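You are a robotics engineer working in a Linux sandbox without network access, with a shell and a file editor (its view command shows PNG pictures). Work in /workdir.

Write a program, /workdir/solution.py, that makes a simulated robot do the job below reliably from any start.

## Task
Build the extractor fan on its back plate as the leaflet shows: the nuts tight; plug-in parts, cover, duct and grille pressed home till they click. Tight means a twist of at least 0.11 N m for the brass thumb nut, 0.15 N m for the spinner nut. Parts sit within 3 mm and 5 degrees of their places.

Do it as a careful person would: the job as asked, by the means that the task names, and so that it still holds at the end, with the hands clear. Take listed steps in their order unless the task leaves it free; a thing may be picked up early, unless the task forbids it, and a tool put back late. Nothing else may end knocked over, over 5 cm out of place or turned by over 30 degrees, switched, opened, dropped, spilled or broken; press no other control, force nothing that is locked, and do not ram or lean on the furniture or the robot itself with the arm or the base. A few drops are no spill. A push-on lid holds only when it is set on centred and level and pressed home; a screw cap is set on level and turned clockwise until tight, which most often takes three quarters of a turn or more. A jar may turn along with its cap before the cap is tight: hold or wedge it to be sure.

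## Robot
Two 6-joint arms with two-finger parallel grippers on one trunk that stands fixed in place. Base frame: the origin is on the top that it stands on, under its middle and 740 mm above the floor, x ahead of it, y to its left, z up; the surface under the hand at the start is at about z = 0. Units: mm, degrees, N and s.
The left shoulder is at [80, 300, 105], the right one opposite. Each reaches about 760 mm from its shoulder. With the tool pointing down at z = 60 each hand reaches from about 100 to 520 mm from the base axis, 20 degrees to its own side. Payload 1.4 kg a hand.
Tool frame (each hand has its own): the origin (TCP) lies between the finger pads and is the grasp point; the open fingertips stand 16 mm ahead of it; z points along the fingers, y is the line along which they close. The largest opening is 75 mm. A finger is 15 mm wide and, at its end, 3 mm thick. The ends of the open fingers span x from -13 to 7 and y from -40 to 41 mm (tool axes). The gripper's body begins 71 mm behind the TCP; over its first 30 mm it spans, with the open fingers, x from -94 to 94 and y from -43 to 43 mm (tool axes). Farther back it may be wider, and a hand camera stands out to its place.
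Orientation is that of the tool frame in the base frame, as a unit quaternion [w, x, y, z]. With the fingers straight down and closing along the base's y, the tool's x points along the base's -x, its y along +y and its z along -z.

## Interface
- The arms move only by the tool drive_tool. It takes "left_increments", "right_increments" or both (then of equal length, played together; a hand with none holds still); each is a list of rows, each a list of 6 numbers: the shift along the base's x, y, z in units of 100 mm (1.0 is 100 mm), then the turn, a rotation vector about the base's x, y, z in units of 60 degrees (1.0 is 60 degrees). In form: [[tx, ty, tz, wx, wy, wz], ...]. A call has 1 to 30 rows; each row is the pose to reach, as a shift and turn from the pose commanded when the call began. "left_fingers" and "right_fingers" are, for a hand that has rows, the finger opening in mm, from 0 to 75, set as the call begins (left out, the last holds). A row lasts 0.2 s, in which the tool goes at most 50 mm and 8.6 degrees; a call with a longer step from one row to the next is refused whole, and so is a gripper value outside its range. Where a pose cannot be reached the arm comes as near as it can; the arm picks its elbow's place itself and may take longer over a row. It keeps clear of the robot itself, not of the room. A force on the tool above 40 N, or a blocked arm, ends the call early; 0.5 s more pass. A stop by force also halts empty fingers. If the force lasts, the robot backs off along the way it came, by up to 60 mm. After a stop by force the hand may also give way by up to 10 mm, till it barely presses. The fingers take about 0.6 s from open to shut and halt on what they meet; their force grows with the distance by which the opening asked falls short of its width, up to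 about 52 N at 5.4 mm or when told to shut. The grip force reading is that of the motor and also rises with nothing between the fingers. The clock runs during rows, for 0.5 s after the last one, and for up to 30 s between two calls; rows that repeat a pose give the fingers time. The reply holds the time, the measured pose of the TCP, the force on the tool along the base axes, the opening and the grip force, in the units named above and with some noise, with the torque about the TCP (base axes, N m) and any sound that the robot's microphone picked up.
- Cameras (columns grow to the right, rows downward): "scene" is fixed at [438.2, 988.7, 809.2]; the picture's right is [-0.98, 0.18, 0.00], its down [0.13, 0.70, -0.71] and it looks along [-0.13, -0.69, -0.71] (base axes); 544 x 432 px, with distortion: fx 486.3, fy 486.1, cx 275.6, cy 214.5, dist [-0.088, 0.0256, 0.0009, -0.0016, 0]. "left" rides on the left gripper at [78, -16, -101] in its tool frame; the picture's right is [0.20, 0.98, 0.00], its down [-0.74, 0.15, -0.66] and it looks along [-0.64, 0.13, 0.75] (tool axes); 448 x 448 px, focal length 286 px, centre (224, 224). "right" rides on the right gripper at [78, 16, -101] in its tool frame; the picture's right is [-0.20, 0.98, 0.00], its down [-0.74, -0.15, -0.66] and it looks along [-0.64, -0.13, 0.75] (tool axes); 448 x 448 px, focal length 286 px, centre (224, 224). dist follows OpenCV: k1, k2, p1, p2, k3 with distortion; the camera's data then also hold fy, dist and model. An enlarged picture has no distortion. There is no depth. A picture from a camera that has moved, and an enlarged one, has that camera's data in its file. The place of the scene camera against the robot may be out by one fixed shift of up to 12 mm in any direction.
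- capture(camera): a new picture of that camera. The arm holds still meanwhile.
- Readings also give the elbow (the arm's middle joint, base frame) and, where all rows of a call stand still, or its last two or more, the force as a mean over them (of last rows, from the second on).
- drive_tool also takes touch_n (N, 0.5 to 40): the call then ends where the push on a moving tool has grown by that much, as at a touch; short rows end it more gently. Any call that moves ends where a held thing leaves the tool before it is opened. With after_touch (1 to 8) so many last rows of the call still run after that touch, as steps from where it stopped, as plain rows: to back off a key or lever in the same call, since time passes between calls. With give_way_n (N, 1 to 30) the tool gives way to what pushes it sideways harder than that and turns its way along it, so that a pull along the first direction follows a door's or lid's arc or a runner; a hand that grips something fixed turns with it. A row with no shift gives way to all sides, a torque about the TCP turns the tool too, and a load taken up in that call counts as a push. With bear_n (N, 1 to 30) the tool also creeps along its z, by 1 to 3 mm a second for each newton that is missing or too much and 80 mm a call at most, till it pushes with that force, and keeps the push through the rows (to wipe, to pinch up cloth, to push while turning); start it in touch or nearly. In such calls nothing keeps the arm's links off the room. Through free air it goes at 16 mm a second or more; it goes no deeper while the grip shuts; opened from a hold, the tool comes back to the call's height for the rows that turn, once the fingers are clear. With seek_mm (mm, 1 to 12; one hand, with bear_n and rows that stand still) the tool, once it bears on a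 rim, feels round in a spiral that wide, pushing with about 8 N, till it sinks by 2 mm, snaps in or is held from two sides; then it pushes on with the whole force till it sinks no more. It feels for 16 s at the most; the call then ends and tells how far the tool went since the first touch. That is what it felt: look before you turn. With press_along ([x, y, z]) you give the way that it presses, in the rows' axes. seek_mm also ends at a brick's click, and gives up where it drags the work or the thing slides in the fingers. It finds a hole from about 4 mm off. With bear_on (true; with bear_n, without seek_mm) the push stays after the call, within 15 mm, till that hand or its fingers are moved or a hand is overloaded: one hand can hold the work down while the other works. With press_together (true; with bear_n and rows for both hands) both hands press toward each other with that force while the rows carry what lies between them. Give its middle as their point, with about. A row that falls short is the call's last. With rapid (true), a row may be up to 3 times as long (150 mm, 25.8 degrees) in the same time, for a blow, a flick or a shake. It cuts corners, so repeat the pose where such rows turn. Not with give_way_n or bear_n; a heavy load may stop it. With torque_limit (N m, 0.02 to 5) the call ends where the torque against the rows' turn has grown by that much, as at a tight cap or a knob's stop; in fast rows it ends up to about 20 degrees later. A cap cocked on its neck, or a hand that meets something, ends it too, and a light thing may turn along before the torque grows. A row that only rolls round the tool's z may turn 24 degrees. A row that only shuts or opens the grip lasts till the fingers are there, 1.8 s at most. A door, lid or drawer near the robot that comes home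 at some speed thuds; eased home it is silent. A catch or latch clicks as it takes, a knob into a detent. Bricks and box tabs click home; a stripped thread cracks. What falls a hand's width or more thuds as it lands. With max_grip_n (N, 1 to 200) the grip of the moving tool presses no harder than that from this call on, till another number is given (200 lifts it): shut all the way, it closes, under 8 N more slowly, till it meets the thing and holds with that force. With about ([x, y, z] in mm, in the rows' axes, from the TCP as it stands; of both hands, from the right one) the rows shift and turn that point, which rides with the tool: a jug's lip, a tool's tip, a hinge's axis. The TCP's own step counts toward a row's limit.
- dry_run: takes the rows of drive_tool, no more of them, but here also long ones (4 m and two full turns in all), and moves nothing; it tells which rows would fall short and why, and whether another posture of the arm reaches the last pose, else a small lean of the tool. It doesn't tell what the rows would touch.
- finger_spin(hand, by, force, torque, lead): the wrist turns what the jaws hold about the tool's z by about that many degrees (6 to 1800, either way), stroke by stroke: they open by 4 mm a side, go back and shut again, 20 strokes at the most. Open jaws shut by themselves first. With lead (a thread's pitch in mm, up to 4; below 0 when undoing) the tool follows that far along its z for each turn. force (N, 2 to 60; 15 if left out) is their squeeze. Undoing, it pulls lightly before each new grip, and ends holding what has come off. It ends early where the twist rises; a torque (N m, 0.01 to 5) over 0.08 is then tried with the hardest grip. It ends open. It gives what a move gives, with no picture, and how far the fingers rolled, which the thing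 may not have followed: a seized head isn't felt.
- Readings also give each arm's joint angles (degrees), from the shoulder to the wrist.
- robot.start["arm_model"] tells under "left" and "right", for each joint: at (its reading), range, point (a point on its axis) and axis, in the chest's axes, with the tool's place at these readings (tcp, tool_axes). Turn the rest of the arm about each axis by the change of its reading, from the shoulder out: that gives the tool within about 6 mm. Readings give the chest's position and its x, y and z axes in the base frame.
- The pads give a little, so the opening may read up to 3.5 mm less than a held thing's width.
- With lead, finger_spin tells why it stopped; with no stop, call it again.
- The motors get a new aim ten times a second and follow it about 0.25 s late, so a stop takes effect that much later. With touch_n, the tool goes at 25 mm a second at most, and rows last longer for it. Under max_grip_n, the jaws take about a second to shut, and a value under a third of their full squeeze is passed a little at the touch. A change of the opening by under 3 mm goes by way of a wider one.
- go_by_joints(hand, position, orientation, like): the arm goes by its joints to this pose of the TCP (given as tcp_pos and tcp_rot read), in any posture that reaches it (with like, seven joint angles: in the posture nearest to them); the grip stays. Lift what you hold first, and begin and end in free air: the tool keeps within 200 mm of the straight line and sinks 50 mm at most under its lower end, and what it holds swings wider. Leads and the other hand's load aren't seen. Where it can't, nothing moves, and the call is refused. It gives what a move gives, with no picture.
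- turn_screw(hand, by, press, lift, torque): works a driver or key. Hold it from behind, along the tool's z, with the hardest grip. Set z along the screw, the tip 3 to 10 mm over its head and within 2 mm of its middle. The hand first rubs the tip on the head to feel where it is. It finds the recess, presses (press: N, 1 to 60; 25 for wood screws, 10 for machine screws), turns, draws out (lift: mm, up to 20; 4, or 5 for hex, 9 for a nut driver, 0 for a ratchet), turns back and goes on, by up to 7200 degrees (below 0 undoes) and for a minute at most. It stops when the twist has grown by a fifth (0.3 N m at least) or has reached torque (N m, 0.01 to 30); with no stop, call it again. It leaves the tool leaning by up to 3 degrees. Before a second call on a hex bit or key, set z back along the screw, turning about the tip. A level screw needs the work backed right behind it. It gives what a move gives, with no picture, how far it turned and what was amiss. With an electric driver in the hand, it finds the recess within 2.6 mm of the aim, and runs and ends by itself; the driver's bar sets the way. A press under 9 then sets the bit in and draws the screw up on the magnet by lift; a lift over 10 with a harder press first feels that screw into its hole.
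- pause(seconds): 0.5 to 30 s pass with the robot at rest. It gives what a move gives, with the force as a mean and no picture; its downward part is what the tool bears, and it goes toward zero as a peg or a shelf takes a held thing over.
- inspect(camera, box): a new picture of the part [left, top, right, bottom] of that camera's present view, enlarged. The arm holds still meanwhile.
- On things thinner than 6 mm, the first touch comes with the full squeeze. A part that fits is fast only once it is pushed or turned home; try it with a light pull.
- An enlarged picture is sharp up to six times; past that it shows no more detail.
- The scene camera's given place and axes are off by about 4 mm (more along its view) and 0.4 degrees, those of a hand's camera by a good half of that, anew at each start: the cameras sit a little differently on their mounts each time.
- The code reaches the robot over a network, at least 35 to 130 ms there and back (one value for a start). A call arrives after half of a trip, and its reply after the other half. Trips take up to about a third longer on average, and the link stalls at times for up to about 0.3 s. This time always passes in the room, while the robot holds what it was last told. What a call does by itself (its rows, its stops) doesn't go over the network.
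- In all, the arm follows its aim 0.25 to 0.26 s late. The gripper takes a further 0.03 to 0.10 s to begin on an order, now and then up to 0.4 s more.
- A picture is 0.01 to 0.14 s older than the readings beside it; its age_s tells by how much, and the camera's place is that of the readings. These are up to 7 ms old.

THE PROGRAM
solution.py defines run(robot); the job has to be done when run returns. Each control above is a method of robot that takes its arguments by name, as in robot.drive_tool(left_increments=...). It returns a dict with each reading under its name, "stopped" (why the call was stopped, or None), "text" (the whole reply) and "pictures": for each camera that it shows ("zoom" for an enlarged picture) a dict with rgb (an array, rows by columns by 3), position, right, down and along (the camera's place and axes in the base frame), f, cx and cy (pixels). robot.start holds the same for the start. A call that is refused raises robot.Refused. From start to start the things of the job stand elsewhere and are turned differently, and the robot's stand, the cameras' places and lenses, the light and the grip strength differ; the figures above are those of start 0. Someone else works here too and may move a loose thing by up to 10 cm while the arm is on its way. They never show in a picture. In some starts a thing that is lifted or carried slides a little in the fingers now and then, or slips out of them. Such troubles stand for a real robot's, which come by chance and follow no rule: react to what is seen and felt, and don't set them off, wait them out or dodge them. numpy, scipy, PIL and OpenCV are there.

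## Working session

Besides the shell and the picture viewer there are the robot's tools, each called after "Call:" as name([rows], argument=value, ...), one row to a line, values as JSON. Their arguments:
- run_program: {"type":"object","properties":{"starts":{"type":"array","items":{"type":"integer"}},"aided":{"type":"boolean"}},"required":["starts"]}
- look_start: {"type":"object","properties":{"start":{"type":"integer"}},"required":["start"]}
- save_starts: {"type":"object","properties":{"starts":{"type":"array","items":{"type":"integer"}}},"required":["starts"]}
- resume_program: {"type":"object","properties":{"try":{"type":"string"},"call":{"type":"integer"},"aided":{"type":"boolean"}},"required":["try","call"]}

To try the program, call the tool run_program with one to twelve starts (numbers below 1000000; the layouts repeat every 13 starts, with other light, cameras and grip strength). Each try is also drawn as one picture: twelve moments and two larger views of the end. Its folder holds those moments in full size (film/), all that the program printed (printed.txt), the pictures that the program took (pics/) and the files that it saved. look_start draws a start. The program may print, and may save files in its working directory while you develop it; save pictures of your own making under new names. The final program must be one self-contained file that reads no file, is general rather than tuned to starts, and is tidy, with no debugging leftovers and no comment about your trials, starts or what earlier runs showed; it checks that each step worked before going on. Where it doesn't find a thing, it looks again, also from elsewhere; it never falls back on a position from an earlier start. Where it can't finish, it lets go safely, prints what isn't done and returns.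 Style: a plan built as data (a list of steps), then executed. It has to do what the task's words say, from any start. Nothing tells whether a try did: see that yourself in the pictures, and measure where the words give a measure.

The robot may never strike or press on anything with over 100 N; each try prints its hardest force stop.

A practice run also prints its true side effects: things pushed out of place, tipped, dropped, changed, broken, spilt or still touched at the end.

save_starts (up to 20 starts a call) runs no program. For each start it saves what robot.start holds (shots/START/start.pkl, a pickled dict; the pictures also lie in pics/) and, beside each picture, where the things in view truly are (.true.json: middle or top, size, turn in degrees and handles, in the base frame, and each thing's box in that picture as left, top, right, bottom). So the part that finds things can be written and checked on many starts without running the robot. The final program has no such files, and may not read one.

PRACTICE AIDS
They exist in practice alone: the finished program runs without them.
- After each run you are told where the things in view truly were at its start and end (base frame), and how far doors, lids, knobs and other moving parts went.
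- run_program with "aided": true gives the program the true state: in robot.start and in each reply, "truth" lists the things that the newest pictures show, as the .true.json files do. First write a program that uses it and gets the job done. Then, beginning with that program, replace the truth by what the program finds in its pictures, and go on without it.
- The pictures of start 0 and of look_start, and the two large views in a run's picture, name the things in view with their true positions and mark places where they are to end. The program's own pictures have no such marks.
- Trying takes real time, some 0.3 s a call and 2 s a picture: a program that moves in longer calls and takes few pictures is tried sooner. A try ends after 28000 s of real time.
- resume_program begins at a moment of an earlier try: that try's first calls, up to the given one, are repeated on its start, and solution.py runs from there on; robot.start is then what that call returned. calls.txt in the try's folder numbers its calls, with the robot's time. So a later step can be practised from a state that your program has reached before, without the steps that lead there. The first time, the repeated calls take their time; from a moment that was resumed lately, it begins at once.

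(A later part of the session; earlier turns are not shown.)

```bash
cd /workdir && cat solution.py && wc -l src/*.py && cat dev/wrap.py
```

```text
import sys,os; sys.path.insert(0,'/workdir/dev')
import wrap
def run(robot):
    n=int(os.getcwd().split('start')[-1]); P=list(wrap.PLAN)
    pick={2:'A',7:'A',3:'B',8:'B',6:'B',1:'C',10:'C',11:'C',5:'C'}[n]
    wrap.S.PLAN=[P[i] for i in dict(A=[0,1,2,3,4,5],B=[0,1,2,3,11,12,13,14],C=[7,8,9,10,13,14])[pick]]
    wrap.LIMIT.update(clock=820,tries=2)
    wrap.go(robot)
   111 src/a_geometry.py
   187 src/b_solids.py
    97 src/c_models.py
   212 src/d_vision.py
   265 src/e_arm.py
    80 src/f_gauge.py
   111 src/g_room.py
   124 src/h_grips.py
   101 src/i_bench.py
   344 src/j_survey.py
   176 src/k_handling.py
   271 src/l_fitting.py
    29 src/m_plan.py
  2108 total
"""Logging around the program: log.txt, dNNN.pkl (fits, drawn on demand by dev/d.py), states."""
from xlib import *
import traceback
G=dict(clock=0,n=0,pics=0,calls=0,b=None); fits=[]
def log(*a):
    with open('log.txt','a') as f: print('%5.0f'%G['clock'],*a,file=f)
def r1(v,n=1): return np.round(np.asarray(v,float),n)+0.0
def hook(cls,name):
    old=getattr(cls,name)
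    def deco(f):
        setattr(cls,name,lambda *a,**k:f(old,*a,**k)); return f
    return deco
@hook(Arm,'note')
def _(old,a,reply):
    old(a,reply); G['clock']=reply['clock']; G['calls']+=1; e=extra(a)
    if e and G['calls']>2 or reply.get('stopped'): log('      reply',a.name,'w',a.opening,r1(a.tool[:3,3]),'F',reply[a.name+'_wrist_force'],'|',reply['stopped'],'|',[x[:150] for x in e])
    return reply
@hook(Arm,'picture')
def _(old,a,box=None):
    v=old(a,box); G['pics']+=1; v.no=G['pics']; return v
@hook(Arm,'pulse')
def _(old,a,step):
    q=a.q; st=a.pulse_start.copy(); old(a,step); G['pulses']=G.get('pulses',0)+1
    open('pulses.txt','a').write(json.dumps([a.name,q.tolist(),step.tolist(),(a.q-q).tolist(),st.tolist(),a.held and a.held.kind.name])+'\n')
@hook(Arm,'follow')
def _(old,a,path,*p,**k):
    q0=a.q; r=old(a,path,*p,**k)
    if not r: open('lags.txt','a').write(json.dumps([a.name,a.held and a.held.kind.name,a.q.tolist(),(a.q-path[-1]).tolist(),np.sign(path[-1]-([q0]+list(path))[-2]).tolist(),(a.strain(Z,a.held.body().middle) if a.held else np.zeros(6)).tolist(),a.held and a.held.kind.weight])+'\n')
    return r
@hook(Arm,'trim')
def _(old,a,goal,point,*p,**k):
    G['pulses']=0; r=old(a,goal,point,*p,**k); e=gap(goal@pose(point),a.tool@pose(point))
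    log('    trim',G['pulses'],'pulses, off',r1(e)); return r
@hook(S,'fit')
def _(old,views,cam,t,o,*a):
    r=old(views,cam,t,o,*a); fits.append((views,cam,[x.moved(r.move) for x in t],o,r)); del fits[:-20]
    if t[0].model is PLATE: G['plate']=r
    return r
KEY={id(m):k for k,m in MODELS.items()}|{id(PLATE):'plate',id(LEAFLET):'leaflet',id(MAST):'mast',id(ARM_FOOT):'foot'}
def dump(b,arm,views,targets):
    G['n']+=1; os.makedirs('d',exist_ok=True)
    with open('d/%03d.pkl'%G['n'],'wb') as f:
        pickle.dump(dict(pics=[v.no for v in views],cam=arm.camera,tool=arm.tool,opening=arm.opening,targets=[(KEY[id(t.model)],t.T) for t in targets],
            loose=[(p.kind.name,p.T) for p in b.loose],held=arm.held and (arm.held.kind.name,arm.held.T),work=b.work,fitted=[(p.kind.name,p.T) for p in b.fitted]),f)
    return 'd%03d'%G['n']
def listing(b): return ' '.join('%s(%.0f,%.0f|%.2f)'%(p.kind.name[:4],*p.T[:2,3],p.merit) for p in sorted(b.loose,key=lambda p:p.kind.name))
@hook(Surveyor,'look')
def _(old,b,arm):
    l=old(b,arm); log('    look',arm.name,'pic',l.view.no,r1(arm.camera[:3,3],0)); return l
@hook(Surveyor,'notice')
def _(old,b,look):
    was=list(b.loose); old(b,look); f=lambda p:'%s(%.0f,%.0f|%.2f)'%(p.kind.name,*p.T[:2,3],p.merit)
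    near=lambda p,L:any(q.kind is p.kind and norm(q.T[:2,3]-p.T[:2,3])<15 for q in L)
    new=[f(p) for p in b.loose if not near(p,was)]; gone=[f(p) for p in was if not near(p,b.loose)]
    if new or gone: log('    notice pic',look.view.no,'+',*new,'-',*gone)
@hook(Surveyor,'survey')
def _(old,b):
    G['b']=b; old(b); log('SURVEY',len(b.looks),'looks',len(b.gauge.sightings),'sightings; plate',r1(b.plate[:2,3]),r1(yaw_of(b.plate)),'leaflet',b.leaflet is not None and (r1(b.leaflet[:2,3]),r1(yaw_of(b.leaflet))),listing(b)); save(b,'survey')
@hook(Surveyor,'measure_loose')
def _(old,b,arm,part,span):
    fits.clear(); T,r=old(b,arm,part,span)
    log('   loose',part.kind.name,'m %.2f'%r.match,r.count,'moved',r1(gap(part.T,T)),dump(b,arm,fits[-1][0],[Body(part.kind.model,T)]) if fits else ''); return T,r
@hook(Handler,'pick')
def _(old,b,arm,part,grip):
    log('  pick',arm.name,part.kind.name,r1(part.T[:2,3],0),'tilt',grip.tilt,'skew',round(yaw_of(grip.askew))); old(b,arm,part,grip)
    log('   held w',arm.opening,'m %.2f'%arm.held.merit,'off',r1(gap(inverse(grip.T),arm.held.T)),dump(b,arm,fits[-1][0],[arm.held.body(arm.tool)]))
@hook(Handler,'watch_held')
def _(old,b,arm,view,others):
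    fits.clear(); T=arm.held.T; old(b,arm,view,others); G['held']=fits[0][4].match
    if len(fits)>1: log('   WATCH m %.2f'%fits[0][4].match,'best %.2f'%max(f[4].match for f in fits[1:]),'moved',r1(gap(T,arm.held.T)),dump(b,arm,[view],[arm.held.body(arm.tool)]))
@hook(Handler,'put_down')
def _(old,b,arm,*a):
    log('  put_down',arm.name,arm.held.kind.name); old(b,arm,*a); log('   put at',r1(b.loose[-1].T[:2,3],0))
@hook(Fitter,'sight')
def _(old,b,step,seat,doubt):
    w=b.work; views=old(b,step,seat,doubt); a=b.left; r=G['plate']
    d=dump(b,a,views,[Body(PLATE,b.work)]+[p.body(b.work) for p in b.fitted]+([a.held.body(a.tool)] if a.held else []))
    rel=inverse(b.work@seat)@a.tool@a.held.T if a.held else None
    log('   sight m %.2f'%r.match,r.count,'jump',r1(gap(w@seat,b.work@seat)[:3]),*(('held %.2f'%G['held'],'rel',r1(rel[:3,3]),'lean',r1(np.degrees(rel[:2,2])),'yaw %.1f'%yaw_of(rel)) if a.held else ()),d); return views
@hook(Fitter,'fit_fitted')
def _(old,b,part,views,doubt):
    T,r=old(b,part,views,doubt); log('   fitted?',part.kind.name,'m %.2f'%r.match,r.count,'off',r1(gap(part.T,T)),'sd',r1(r.spread)); return T,r
@hook(Fitter,'bear_down')
def _(old,b,seat,h,force):
    a=b.left; old(b,seat,h,force); rel=inverse(b.work@seat)@a.tool@a.held.T
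    log('   push to',h,force,'N -> rel',r1(rel[:3,3]),'F',a.reply['left_wrist_force'],'clicks',a.clicks,'w',a.opening)
@hook(Arm,'drive')
def _(old,a,aims,fingers=None,**k):
    r=old(a,aims,fingers,**k)
    if fingers==0 and not a.held and 'max_grip_n' in k and G.get('screw'): log('    stroke',k,'z %.1f'%a.tool[2,3],'q6 %.0f'%a.q[5],'w',a.opening,'g',a.reply[a.name+'_grasp_force'],'Mz',a.reply[a.name+'_moment'][2],[t for t in tru(a,'nut') if t[0][2]>30 and norm(t[0][:2]-a.tool[:2,3])<25])
    return r
@hook(Fitter,'install')
def _(old,b,step):
    log('STEP',PLAN.index(step),step.name)
    try: old(b,step)
    except (Trouble,b.robot.Refused) as e: log('TROUBLE',repr(e),[f.name for f in traceback.extract_tb(e.__traceback__) if f.name not in('_','<lambda>')]); raise
    save(b,'s%02d'%PLAN.index(step),False)
@hook(Fitter,'screw')
def _(old,b,step,seat):
    G['screw']=1
    try: old(b,step,seat)
    finally: G['screw']=0
class Stop(BaseException): pass
LIMIT=dict(clock=2300,tries=3)
@hook(Fitter,'empty_hands')
def _(old,b):
    G['tries']=G.get('tries',0)+1
    if G['clock']>LIMIT['clock']: log('TIME LIMIT'); raise Stop
    old(b)
    if G['tries']>LIMIT['tries'] and G.get('step'): raise Stop
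@hook(Fitter,'carry_out')
def _(old,b,step):
    G['tries']=0; G['step']=1
    try: old(b,step)
    except Stop:
        if G['clock']>LIMIT['clock']: raise
        log('SKIPPED',step.name); print('SKIPPED',step.name); save(b,'skip%02d'%PLAN.index(step),False)
        if step.name in('motor',): raise
    finally: G['step']=0
def go(robot):
    S.print=lambda *a:(log('PRINT',*a),'fitted' in a[0] or print(*a))
    t=time.process_time()
    try: S.run(robot)
    except Stop: pass
    except BaseException:
        log('CRASH',traceback.format_exc())
        if G['b']: save(G['b'],'crash',False)
        raise
    log('END cpu %.0f'%(time.process_time()-t),G['calls'],'calls',G['pics'],'pics',__import__('resource').getrusage(0).ru_maxrss//1024,'MB')
```

Call:
run_program(starts=[2,7,3,8,6,1,10,11,5], aided=true)

```text
start 2: the program crashed; ended at 388 s after 173 calls; force stops 0; side effects: xf duct is still touched; picture: runs/035_start2/film.png
truly, at the start (base frame, mm): motor grommet middle [535.0, 90.0, 5.0], turned 42.0 degrees; motor grommet middle [684.0, 339.0, 5.0], turned -63.0 degrees; motor grommet middle [256.0, 236.0, 5.0], turned 84.0 degrees; fan motor middle [132.0, 204.0, 39.0], turned -45.0 degrees; impeller middle [301.0, -105.0, 15.0], turned -54.0 degrees; brass thumb nut middle [268.0, 6.0, 11.0], turned 104.0 degrees; brass thumb nut middle [462.0, 256.0, 11.0], turned -103.0 degrees; brass thumb nut middle [235.0, -15.0, 11.0], turned 99.0 degrees; spinner nut middle [252.0, 176.0, 10.0], turned 94.0 degrees; timer module middle [131.0, -64.0, 15.0], turned -139.0 degrees; damp sensor middle [159.0, -118.0, 13.0], turned -116.0 degrees; wiring cover middle [273.0, -254.0, 21.0], turned 24.0 degrees; fan duct middle [602.0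, 219.0, 46.0], turned -132.0 degrees; fan grille middle [327.0, 446.0, 12.0], turned -84.0 degrees; fan leaflet middle [597.0, -116.0, 133.0], turned -131.0 degrees
truly, at the end (base frame, mm): motor grommet middle [400.0, 177.0, 23.0], turned -35.0 degrees; motor grommet middle [420.0, 103.0, 23.0], turned 57.0 degrees; fan motor middle [132.0, 204.0, 39.0], turned -45.0 degrees; impeller middle [301.0, -105.0, 15.0], turned -54.0 degrees; brass thumb nut middle [268.0, 6.0, 11.0], turned 104.0 degrees; brass thumb nut middle [462.0, 256.0, 11.0], turned -103.0 degrees; brass thumb nut middle [235.0, -15.0, 11.0], turned 99.0 degrees; spinner nut middle [252.0, 176.0, 10.0], turned 94.0 degrees; timer module middle [131.0, -64.0, 15.0], turned -139.0 degrees; damp sensor middle [159.0, -118.0, 13.0], turned -116.0 degrees; wiring cover middle [273.0, -254.0, 21.0], turned 24.0 degrees; fan duct middle [592.0, 213.0, 55.0], turned -135.0 degrees; fan grille middle [327.0, 446.0, 12.0], turned -84.0 degrees; fan leaflet middle [597.0, -116.0, 133.0], turned -131.0 degrees
et is not where it was
grommet: there is no free spot for the duct
grommet: there is no free spot for the duct
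grommet: there is no free spot for the duct
grommet: there is no free spot for the duct
grommet: there is no free spot for the duct
grommet: there is no free spot for the duct
grommet: there is no free spot for the duct
grommet: there is no free spot for the duct
grommet: there is no free spot for the duct
Traceback (most recent call last):
  File "/workdir/runs/035_start2/S_src.py", line 2077, in withdraw
    action()
    ~~~~~~^^
  File "/workdir/dev/wrap.py", line 11, in <lambda>
    setattr(cls,name,lambda *a,**k:f(old,*a,**k)); return f
                                   ~^^^^^^^^^^^^
  File "/workdir/dev/wrap.py", line 109, in _
    old(b)
    ~~~^^^
  File "/workdir/runs/035_start2/S_src.py", line 2061, in empty_hands
    self.put_down(arm)
    ~~~~~~~~~~~~~^^^^^
  File "/workdir/dev/wrap.py", line 11, in <lambda>
    setattr(cls,name,lambda *a,**k:f(old,*a,**k)); return f
                                   ~^^^^^^^^^^^^
  File "/workdir/dev/wrap.py", line 73, in _
    log('  put_down',arm.name,arm.held.kind.name); old(b,arm,*a); log('   put at',r1(b.loose[-1].T[:2,3],0))
                                                   ~~~^^^^^^^^^^
  File "/workdir/runs/035_start2/S_src.py", line 1778, in put_down
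    part = self.choose_spot(arm, suits)
  File "/workdir/runs/035_start2/S_src.py", line 1773, in choose_spot
    raise Trouble(f"there is no free spot for the {held.kind.name}")
S_mod.Trouble: there is no free spot for the duct

During handling of the above exception, another exception occurred:

Traceback (most recent call last):
  File "solution.py", line 8, in run
    wrap.go(robot)
    ~~~~~~~^^^^^^^
  File "/workdir/dev/wrap.py", line 123, in go
    try: S.run(robot)
         ~~~~~^^^^^^^
  File "/workdir/runs/035_start2/S_src.py", line 2108, in run
    fitter.withdraw()
    ~~~~~~~~~~~~~~~^^
  File "/workdir/runs/035_start2/S_src.py", line 2079, in withdraw
    print(trouble)
    ~~~~~^^^^^^^^^
  File "/workdir/dev/wrap.py", line 121, in <lambda>
    S.print=lambda *a:(log('PRINT',*a),'fitted' in a[0] or print(*a))
                                       ^^^^^^^^^^^^^^^^
TypeError: argument of type 'Trouble' is not iterable

start 7: the program ran to its end; ended at 857 s after 356 calls; force stops 0; side effects: none; picture: runs/035_start7/film.png
truly, at the start (base frame, mm): motor grommet middle [391.0, 259.0, 5.0], turned 9.0 degrees; motor grommet middle [259.0, 128.0, 5.0], turned 92.0 degrees; motor grommet middle [251.0, 230.0, 5.0], turned -171.0 degrees; fan motor middle [499.0, -43.0, 39.0], turned 46.0 degrees; impeller middle [346.0, -138.0, 15.0], turned 52.0 degrees; brass thumb nut middle [111.0, -29.0, 11.0], turned -100.0 degrees; brass thumb nut middle [305.0, 258.0, 11.0], turned 157.0 degrees; brass thumb nut middle [189.0, 132.0, 11.0], turned 165.0 degrees; spinner nut middle [217.0, 2.0, 10.0], turned 110.0 degrees; motor capacitor middle [149.0, -117.0, 16.0], turned -101.0 degrees; timer module middle [16.0, -136.0, 15.0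], turned 108.0 degrees; damp sensor middle [312.0, -309.0, 13.0], turned 175.0 degrees; wiring cover middle [240.0, -68.0, 21.0], turned 133.0 degrees; fan duct middle [665.0, 217.0, 46.0], turned 163.0 degrees; fan grille middle [545.0, 432.0, 12.0], turned 158.0 degrees; fan leaflet middle [628.0, -166.0, 133.0], turned -139.0 degrees
truly, at the end (base frame, mm): motor grommet middle [382.0, 88.0, 23.0], turned 33.0 degrees; motor grommet middle [436.0, 141.0, 23.0], turned 130.0 degrees; fan motor middle [414.0, 97.0, 59.0], turned 104.0 degrees; impeller middle [346.0, -138.0, 15.0], turned 52.0 degrees; brass thumb nut middle [436.0, 141.0, 42.0], turned -63.0 degrees; brass thumb nut middle [305.0, 258.0, 11.0], turned 157.0 degrees; brass thumb nut middle [455.0, 68.0, 42.0], turned 149.0 degrees; spinner nut middle [217.0, 2.0, 10.0], turned 110.0 degrees; motor capacitor middle [149.0, -117.0, 16.0], turned -101.0 degrees; timer module middle [16.0, -136.0, 15.0], turned 108.0 degrees; damp sensor middle [312.0, -309.0, 13.0], turned 175.0 degrees; wiring cover middle [240.0, -68.0, 21.0], turned 133.0 degrees; fan duct middle [665.0, 217.0, 46.0], turned 163.0 degrees; fan grille middle [545.0, 432.0, 12.0], turned 158.0 degrees; fan leaflet middle [628.0, -166.0, 133.0], turned -139.0 degrees

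start 3: the program ran to its end; ended at 857 s after 435 calls; force stops 0; side effects: none; picture: runs/035_start3/film.png
truly, at the start (base frame, mm): motor grommet middle [234.0, 251.0, 5.0], turned 10.0 degrees; motor grommet middle [102.0, 124.0, 5.0], turned -98.0 degrees; motor grommet middle [332.0, 276.0, 5.0], turned 122.0 degrees; fan motor middle [206.0, 86.0, 39.0], turned -119.0 degrees; impeller middle [204.0, -340.0, 15.0], turned 154.0 degrees; brass thumb nut middle [314.0, 237.0, 11.0], turned -44.0 degrees; brass thumb nut middle [487.0, 191.0, 11.0], turned 138.0 degrees; brass thumb nut middle [590.0, -5.0, 11.0], turned 2.0 degrees; spinner nut middle [499.0, -54.0, 10.0], turned -75.0 degrees; motor capacitor middle [13.0, -109.0, 16.0], turned 167.0 degrees; timer module middle [103.0, -10.0, 15.0], turned 12.0 degrees; wiring cover middle [312.0, -72.0, 21.0], turned 69.0 degrees; fan duct middle [639.0, 209.0, 46.0], turned -50.0 degrees; fan grille middle [510.0, 377.0, 12.0], turned 91.0 degrees; fan leaflet middle [587.0, -204.0, 133.0], turned -131.0 degrees
truly, at the end (base frame, mm): impeller middle [424.0, 99.0, 71.0], turned 44.0 degrees; brass thumb nut middle [314.0, 237.0, 11.0], turned -44.0 degrees; brass thumb nut middle [487.0, 191.0, 11.0], turned 138.0 degrees; brass thumb nut middle [590.0, -5.0, 11.0], turned 2.0 degrees; spinner nut middle [424.0, 99.0, 96.0], turned -51.0 degrees; motor capacitor middle [13.0, -109.0, 16.0], turned 167.0 degrees; timer module middle [103.0, -10.0, 15.0], turned 12.0 degrees; wiring cover middle [312.0, -72.0, 21.0], turned 69.0 degrees; fan duct middle [424.0, 99.0, 64.0], turned -82.0 degrees; fan grille middle [510.0, 377.0, 12.0], turned 91.0 degrees; fan leaflet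 middle [587.0, -204.0, 133.0], turned -131.0 degrees

start 8: the program ran to its end; ended at 955 s after 440 calls; force stops 0; side effects: none; picture: runs/035_start8/film.png
truly, at the start (base frame, mm): motor grommet middle [153.0, 194.0, 5.0], turned 126.0 degrees; motor grommet middle [213.0, 164.0, 5.0], turned 26.0 degrees; motor grommet middle [318.0, 400.0, 5.0], turned 150.0 degrees; fan motor middle [386.0, -148.0, 39.0], turned 1.0 degrees; impeller middle [366.0, -18.0, 15.0], turned -2.0 degrees; brass thumb nut middle [299.0, -148.0, 11.0], turned -28.0 degrees; brass thumb nut middle [548.0, 194.0, 11.0], turned 50.0 degrees; brass thumb nut middle [479.0, -62.0, 11.0], turned -153.0 degrees; spinner nut middle [249.0, 247.0, 10.0], turned 176.0 degrees; motor capacitor middle [243.0, -172.0, 16.0], turned -47.0 degrees; damp sensor middle [527.0, 121.0, 13.0], turned 84.0 degrees; wiring cover middle [451.0, -288.0, 21.0], turned -69.0 degrees; fan duct middle [461.0, 449.0, 46.0], turned 15.0 degrees; fan grille middle [178.0, 479.0, 12.0], turned -81.0 degrees; fan leaflet middle [711.0, 171.0, 133.0], turned -92.0 degrees
truly, at the end (base frame, mm): motor grommet middle [424.0, 219.0, 23.0], turned 67.0 degrees; motor grommet middle [358.0, 182.0, 23.0], turned 128.0 degrees; fan motor middle [338.0, 234.0, 63.0], turned -44.0 degrees; impeller middle [331.0, 226.0, 75.0], turned 134.0 degrees; brass thumb nut middle [548.0, 194.0, 11.0], turned 50.0 degrees; spinner nut middle [333.0, 226.0, 107.0], turned 53.0 degrees; motor capacitor middle [243.0, -172.0, 16.0], turned -47.0 degrees; timer module middle [648.0, -128.0, 15.0], turned -117.0 degrees; damp sensor middle [527.0, 121.0, 13.0], turned 84.0 degrees; wiring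 cover middle [451.0, -288.0, 21.0], turned -69.0 degrees; fan duct middle [461.0, 449.0, 46.0], turned 15.0 degrees; fan grille middle [178.0, 479.0, 12.0], turned -81.0 degrees
spinner nut: the spinner nut does not get tight
spinner nut: no spinner nut is to be seen

start 6: the program ran to its end; ended at 926 s after 519 calls; force stops 0; side effects: none; picture: runs/035_start6/film.png
truly, at the start (base frame, mm): motor grommet middle [278.0, 73.0, 5.0], turned -43.0 degrees; motor grommet middle [458.0, 551.0, 5.0], turned 62.0 degrees; motor grommet middle [321.0, 37.0, 5.0], turned -57.0 degrees; fan motor middle [374.0, -87.0, 39.0], turned 68.0 degrees; impeller middle [510.0, 14.0, 15.0], turned 166.0 degrees; brass thumb nut middle [244.0, 250.0, 11.0], turned 15.0 degrees; brass thumb nut middle [222.0, 107.0, 11.0], turned -133.0 degrees; brass thumb nut middle [540.0, 296.0, 11.0], turned 124.0 degrees; spinner nut middle [229.0, 188.0, 10.0], turned 5.0 degrees; motor capacitor middle [267.0, -203.0, 16.0], turned 115.0 degrees; timer module middle [504.0, 171.0, 15.0], turned -81.0 degrees; damp sensor middle [233.0, -16.0, 13.0], turned 116.0 degrees; wiring cover middle [534.0, -175.0, 21.0], turned 17.0 degrees; fan duct middle [501.0, 422.0, 46.0], turned -130.0 degrees; fan grille middle [303.0, 425.0, 12.0], turned 76.0 degrees
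truly, at the end (base frame, mm): motor grommet middle [358.0, 182.0, 23.0], turned 170.0 degrees; motor grommet middle [358.0, 258.0, 23.0], turned -159.0 degrees; fan motor middle [308.0, 234.0, 60.0], turned 70.0 degrees; impeller middle [315.0, 231.0, 74.0], turned -47.0 degrees; brass thumb nut middle [244.0, 250.0, 11.0], turned 15.0 degrees; brass thumb nut middle [222.0, 107.0, 11.0], turned -133.0 degrees; brass thumb nut middle [540.0, 296.0, 11.0], turned 124.0 degrees; spinner nut middle [309.0, 232.0, 106.0], turned -102.0 degrees; motor capacitor middle [267.0, -203.0, 16.0], turned 115.0 degrees; timer module middle [504.0, 171.0, 15.0], turned -81.0 degrees; damp sensor middle [233.0, -16.0, 13.0], turned 116.0 degrees; wiring cover middle [534.0, -175.0, 21.0], turned 17.0 degrees; fan duct middle [501.0, 422.0, 46.0], turned -130.0 degrees; fan grille middle [303.0, 425.0, 12.0], turned 76.0 degrees; fan leaflet middle [707.0, 185.0, 133.0], turned -91.0 degrees
motor: the motor does not go in
spinner nut: the spinner nut does not get tight

start 1: the program ran to its end; ended at 591 s after 302 calls; force stops 0; side effects: none; picture: runs/035_start1/film.png
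truly, at the start (base frame, mm): motor grommet middle [504.0, 351.0, 5.0], turned -62.0 degrees; motor grommet middle [194.0, 237.0, 5.0], turned -144.0 degrees; fan motor middle [295.0, 32.0, 39.0], turned 56.0 degrees; impeller middle [449.0, 61.0, 15.0], turned -153.0 degrees; brass thumb nut middle [140.0, 279.0, 11.0], turned 92.0 degrees; brass thumb nut middle [373.0, 493.0, 11.0], turned 84.0 degrees; brass thumb nut middle [388.0, 434.0, 11.0], turned -151.0 degrees; spinner nut middle [160.0, 39.0, 10.0], turned -143.0 degrees; motor capacitor middle [485.0, -124.0, 16.0], turned 84.0 degrees; timer module middle [346.0, 135.0, 15.0], turned -75.0 degrees; damp sensor middle [158.0, -53.0, 13.0], turned 153.0 degrees; wiring cover middle [651.0, -29.0, 21.0], turned 16.0 degrees; fan duct middle [460.0, 530.0, 46.0], turned -90.0 degrees; fan grille middle [178.0, 555.0, 12.0], turned 131.0 degrees; fan leaflet middle [718.0, 271.0, 133.0], turned -92.0 degrees
truly, at the end (base frame, mm): motor grommet middle [504.0, 351.0, 5.0], turned -62.0 degrees; motor grommet middle [549.0, 569.0, 5.0], turned -109.0 degrees; motor grommet middle [194.0, 237.0, 5.0], turned -144.0 degrees; fan motor middle [295.0, 32.0, 39.0], turned 56.0 degrees; impeller middle [449.0, 61.0, 15.0], turned -153.0 degrees; brass thumb nut middle [140.0, 279.0, 11.0], turned 92.0 degrees; brass thumb nut middle [373.0, 493.0, 11.0], turned 84.0 degrees; brass thumb nut middle [388.0, 434.0, 11.0], turned -151.0 degrees; spinner nut middle [160.0, 39.0, 10.0], turned -143.0 degrees; motor capacitor middle [420.0, 224.0, 34.0], turned 85.0 degrees; timer module middle [380.0, 224.0, 33.0], turned -90.0 degrees; damp sensor middle [340.0, 224.0, 31.0], turned -90.0 degrees; wiring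 cover middle [651.0, -29.0, 21.0], turned 16.0 degrees; fan duct middle [380.0, 319.0, 64.0], turned -145.0 degrees; fan grille middle [380.0, 319.0, 116.0], turned 66.0 degrees
cover: the cover is not where it was
cover: the cover is not where it was
SKIPPED cover

start 10: the program crashed; ended at 396 s after 216 calls; force stops 0; side effects: xf cover is still touched; picture: runs/035_start10/film.png
truly, at the start (base frame, mm): motor grommet middle [195.0, 209.0, 5.0], turned 104.0 degrees; motor grommet middle [644.0, 101.0, 5.0], turned 135.0 degrees; motor grommet middle [389.0, 253.0, 5.0], turned 117.0 degrees; fan motor middle [197.0, 17.0, 39.0], turned 14.0 degrees; impeller middle [462.0, -73.0, 15.0], turned -52.0 degrees; brass thumb nut middle [616.0, 53.0, 11.0], turned 9.0 degrees; brass thumb nut middle [512.0, 4.0, 11.0], turned -32.0 degrees; brass thumb nut middle [344.0, 275.0, 11.0], turned 140.0 degrees; spinner nut middle [327.0, 0.0, 10.0], turned -94.0 degrees; motor capacitor middle [306.0, 150.0, 16.0], turned -42.0 degrees; timer module middle [371.0, -121.0, 15.0], turned -123.0 degrees; damp sensor middle [297.0, -114.0, 13.0], turned 77.0 degrees; wiring cover middle [238.0, -232.0, 21.0], turned 73.0 degrees; fan duct middle [684.0, 253.0, 46.0], turned 136.0 degrees; fan grille middle [544.0, 370.0, 12.0], turned 108.0 degrees; fan leaflet middle [685.0, -112.0, 133.0], turned -138.0 degrees
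truly, at the end (base frame, mm): motor grommet middle [195.0, 209.0, 5.0], turned 104.0 degrees; motor grommet middle [644.0, 101.0, 5.0], turned 135.0 degrees; motor grommet middle [389.0, 253.0, 5.0], turned 117.0 degrees; fan motor middle [197.0, 17.0, 39.0], turned 14.0 degrees; impeller middle [462.0, -73.0, 15.0], turned -52.0 degrees; brass thumb nut middle [616.0, 53.0, 11.0], turned 9.0 degrees; brass thumb nut middle [512.0, 4.0, 11.0], turned -32.0 degrees; brass thumb nut middle [344.0, 275.0, 11.0], turned 140.0 degrees; spinner nut middle [327.0, 0.0, 10.0], turned -94.0 degrees; wiring cover middle [403.0, 62.0, 46.0], turned 45.0 degrees; fan duct middle [684.0, 253.0, 46.0], turned 136.0 degrees; fan leaflet middle [685.0, -112.0, 133.0], turned -138.0 degrees
y
cover: the left arm has no clear way
cover: the left arm has no clear way
cover: the left arm has no clear way
cover: the left arm has no clear way
cover: the left arm has no clear way
cover: the left arm has no clear way
cover: the left arm has no clear way
cover: the left arm has no clear way
Traceback (most recent call last):
  File "/workdir/runs/035_start10/S_src.py", line 2077, in withdraw
    action()
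    ~~~~~~^^
  File "/workdir/dev/wrap.py", line 11, in <lambda>
    setattr(cls,name,lambda *a,**k:f(old,*a,**k)); return f
                                   ~^^^^^^^^^^^^
  File "/workdir/dev/wrap.py", line 109, in _
    old(b)
    ~~~^^^
  File "/workdir/runs/035_start10/S_src.py", line 2061, in empty_hands
    self.put_down(arm)
    ~~~~~~~~~~~~~^^^^^
  File "/workdir/dev/wrap.py", line 11, in <lambda>
    setattr(cls,name,lambda *a,**k:f(old,*a,**k)); return f
                                   ~^^^^^^^^^^^^
  File "/workdir/dev/wrap.py", line 73, in _
    log('  put_down',arm.name,arm.held.kind.name); old(b,arm,*a); log('   put at',r1(b.loose[-1].T[:2,3],0))
                                                   ~~~^^^^^^^^^^
  File "/workdir/runs/035_start10/S_src.py", line 1779, in put_down
    self.travel(arm, arm.chain.solve(backed(part.T @ inverse(held.T), grip.back), 1.0))
    ~~~~~~~~~~~^^^^^^^^^^^^^^^^^^^^^^^^^^^^^^^^^^^^^^^^^^^^^^^^^^^^^^^^^^^^^^^^^^^^^^^^
  File "/workdir/runs/035_start10/S_src.py", line 1265, in travel
    raise Trouble(f"the {arm.name} arm has no clear way")
S_mod.Trouble: the left arm has no clear way

During handling of the above exception, another exception occurred:

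Traceback (most recent call last):
  File "solution.py", line 8, in run
    wrap.go(robot)
    ~~~~~~~^^^^^^^
  File "/workdir/dev/wrap.py", line 123, in go
    try: S.run(robot)
         ~~~~~^^^^^^^
  File "/workdir/runs/035_start10/S_src.py", line 2108, in run
    fitter.withdraw()
    ~~~~~~~~~~~~~~~^^
  File "/workdir/runs/035_start10/S_src.py", line 2079, in withdraw
    print(trouble)
    ~~~~~^^^^^^^^^
  File "/workdir/dev/wrap.py", line 121, in <lambda>
    S.print=lambda *a:(log('PRINT',*a),'fitted' in a[0] or print(*a))
                                       ^^^^^^^^^^^^^^^^
TypeError: argument of type 'Trouble' is not iterable

start 11: the program ran to its end; ended at 868 s after 632 calls; force stops 0; side effects: xf sensor is still touched; picture: runs/035_start11/film.png
truly, at the start (base frame, mm): motor grommet middle [137.0, 248.0, 5.0], turned -113.0 degrees; motor grommet middle [266.0, 40.0, 5.0], turned 42.0 degrees; motor grommet middle [260.0, 199.0, 5.0], turned -137.0 degrees; fan motor middle [542.0, 137.0, 39.0], turned 3.0 degrees; impeller middle [368.0, -105.0, 15.0], turned -117.0 degrees; brass thumb nut middle [206.0, 66.0, 11.0], turned 152.0 degrees; brass thumb nut middle [149.0, 211.0, 11.0], turned 172.0 degrees; brass thumb nut middle [206.0, 209.0, 11.0], turned -104.0 degrees; spinner nut middle [308.0, -288.0, 10.0], turned -77.0 degrees; motor capacitor middle [246.0, -92.0, 16.0], turned -148.0 degrees; timer module middle [199.0, -46.0, 15.0], turned 30.0 degrees; damp sensor middle [120.0, 9.0, 13.0], turned -72.0 degrees; wiring cover middle [521.0, -200.0, 21.0], turned -64.0 degrees; fan duct middle [430.0, 442.0, 46.0], turned 101.0 degrees; fan grille middle [189.0, 542.0, 12.0], turned 53.0 degrees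; fan leaflet middle [716.0, 203.0, 133.0], turned -90.0 degrees
truly, at the end (base frame, mm): motor grommet middle [137.0, 248.0, 5.0], turned -113.0 degrees; motor grommet middle [266.0, 40.0, 5.0], turned 42.0 degrees; motor grommet middle [260.0, 199.0, 5.0], turned -137.0 degrees; fan motor middle [542.0, 137.0, 39.0], turned 3.0 degrees; impeller middle [368.0, -105.0, 15.0], turned -117.0 degrees; brass thumb nut middle [206.0, 66.0, 11.0], turned 152.0 degrees; brass thumb nut middle [149.0, 211.0, 11.0], turned 172.0 degrees; brass thumb nut middle [206.0, 209.0, 11.0], turned -104.0 degrees; spinner nut middle [308.0, -288.0, 10.0], turned -77.0 degrees; motor capacitor middle [246.0, -92.0, 16.0], turned -148.0 degrees; timer module middle [199.0, -46.0, 15.0], turned 30.0 degrees; damp sensor middle [344.0, 128.0, 38.0], turned 0.0 degrees; wiring cover middle [521.0, -200.0, 21.0], turned -64.0 degrees; fan duct middle [430.0, 442.0, 46.0], turned 101.0 degrees; fan grille middle [189.0, 542.0, 12.0], turned 53.0 degrees; fan leaflet middle [716.0, 203.0, 133.0], turned -90.0 degrees
damp sensor: the damp sensor does not go in
damp sensor: the damp sensor does not go in

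start 5: the program ran to its end; ended at 893 s after 656 calls; force stops 0; side effects: xf sensor is still touched; picture: runs/035_start5/film.png
truly, at the start (base frame, mm): motor grommet middle [189.0, 42.0, 5.0], turned 41.0 degrees; motor grommet middle [207.0, 285.0, 5.0], turned 48.0 degrees; motor grommet middle [240.0, 136.0, 5.0], turned -29.0 degrees; fan motor middle [310.0, -127.0, 39.0], turned 47.0 degrees; impeller middle [468.0, -141.0, 15.0], turned -76.0 degrees; brass thumb nut middle [122.0, -52.0, 11.0], turned 3.0 degrees; brass thumb nut middle [536.0, 159.0, 11.0], turned -56.0 degrees; brass thumb nut middle [177.0, -49.0, 11.0], turned -22.0 degrees; spinner nut middle [104.0, 73.0, 10.0], turned 154.0 degrees; motor capacitor middle [274.0, -216.0, 16.0], turned -171.0 degrees; timer module middle [253.0, -6.0, 15.0], turned 46.0 degrees; damp sensor middle [479.0, -294.0, 13.0], turned -10.0 degrees; wiring cover middle [653.0, -79.0, 21.0], turned 99.0 degrees; fan duct middle [467.0, 339.0, 46.0], turned 44.0 degrees; fan grille middle [258.0, 439.0, 12.0], turned 7.0 degrees; fan leaflet middle [714.0, 187.0, 133.0], turned -88.0 degrees
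truly, at the end (base frame, mm): motor grommet middle [189.0, 42.0, 5.0], turned 41.0 degrees; motor grommet middle [207.0, 285.0, 5.0], turned 48.0 degrees; fan motor middle [310.0, -127.0, 39.0], turned 47.0 degrees; impeller middle [468.0, -141.0, 15.0], turned -76.0 degrees; brass thumb nut middle [122.0, -52.0, 11.0], turned 3.0 degrees; brass thumb nut middle [536.0, 159.0, 11.0], turned -56.0 degrees; brass thumb nut middle [177.0, -49.0, 11.0], turned -22.0 degrees; spinner nut middle [104.0, 73.0, 10.0], turned 154.0 degrees; motor capacitor middle [274.0, -216.0, 16.0], turned -171.0 degrees; timer module middle [253.0, -6.0, 15.0], turned 46.0 degrees; damp sensor middle [342.0, 29.0, 41.0], turned -1.0 degrees; wiring cover middle [653.0, -79.0, 21.0], turned 99.0 degrees; fan duct middle [467.0, 339.0, 46.0], turned 44.0 degrees; fan grille middle [258.0, 439.0, 12.0], turned 7.0 degrees; fan leaflet middle [714.0, 187.0, 133.0], turned -88.0 degrees
damp sensor: the damp sensor does not go in
damp sensor: the damp sensor does not go in
```

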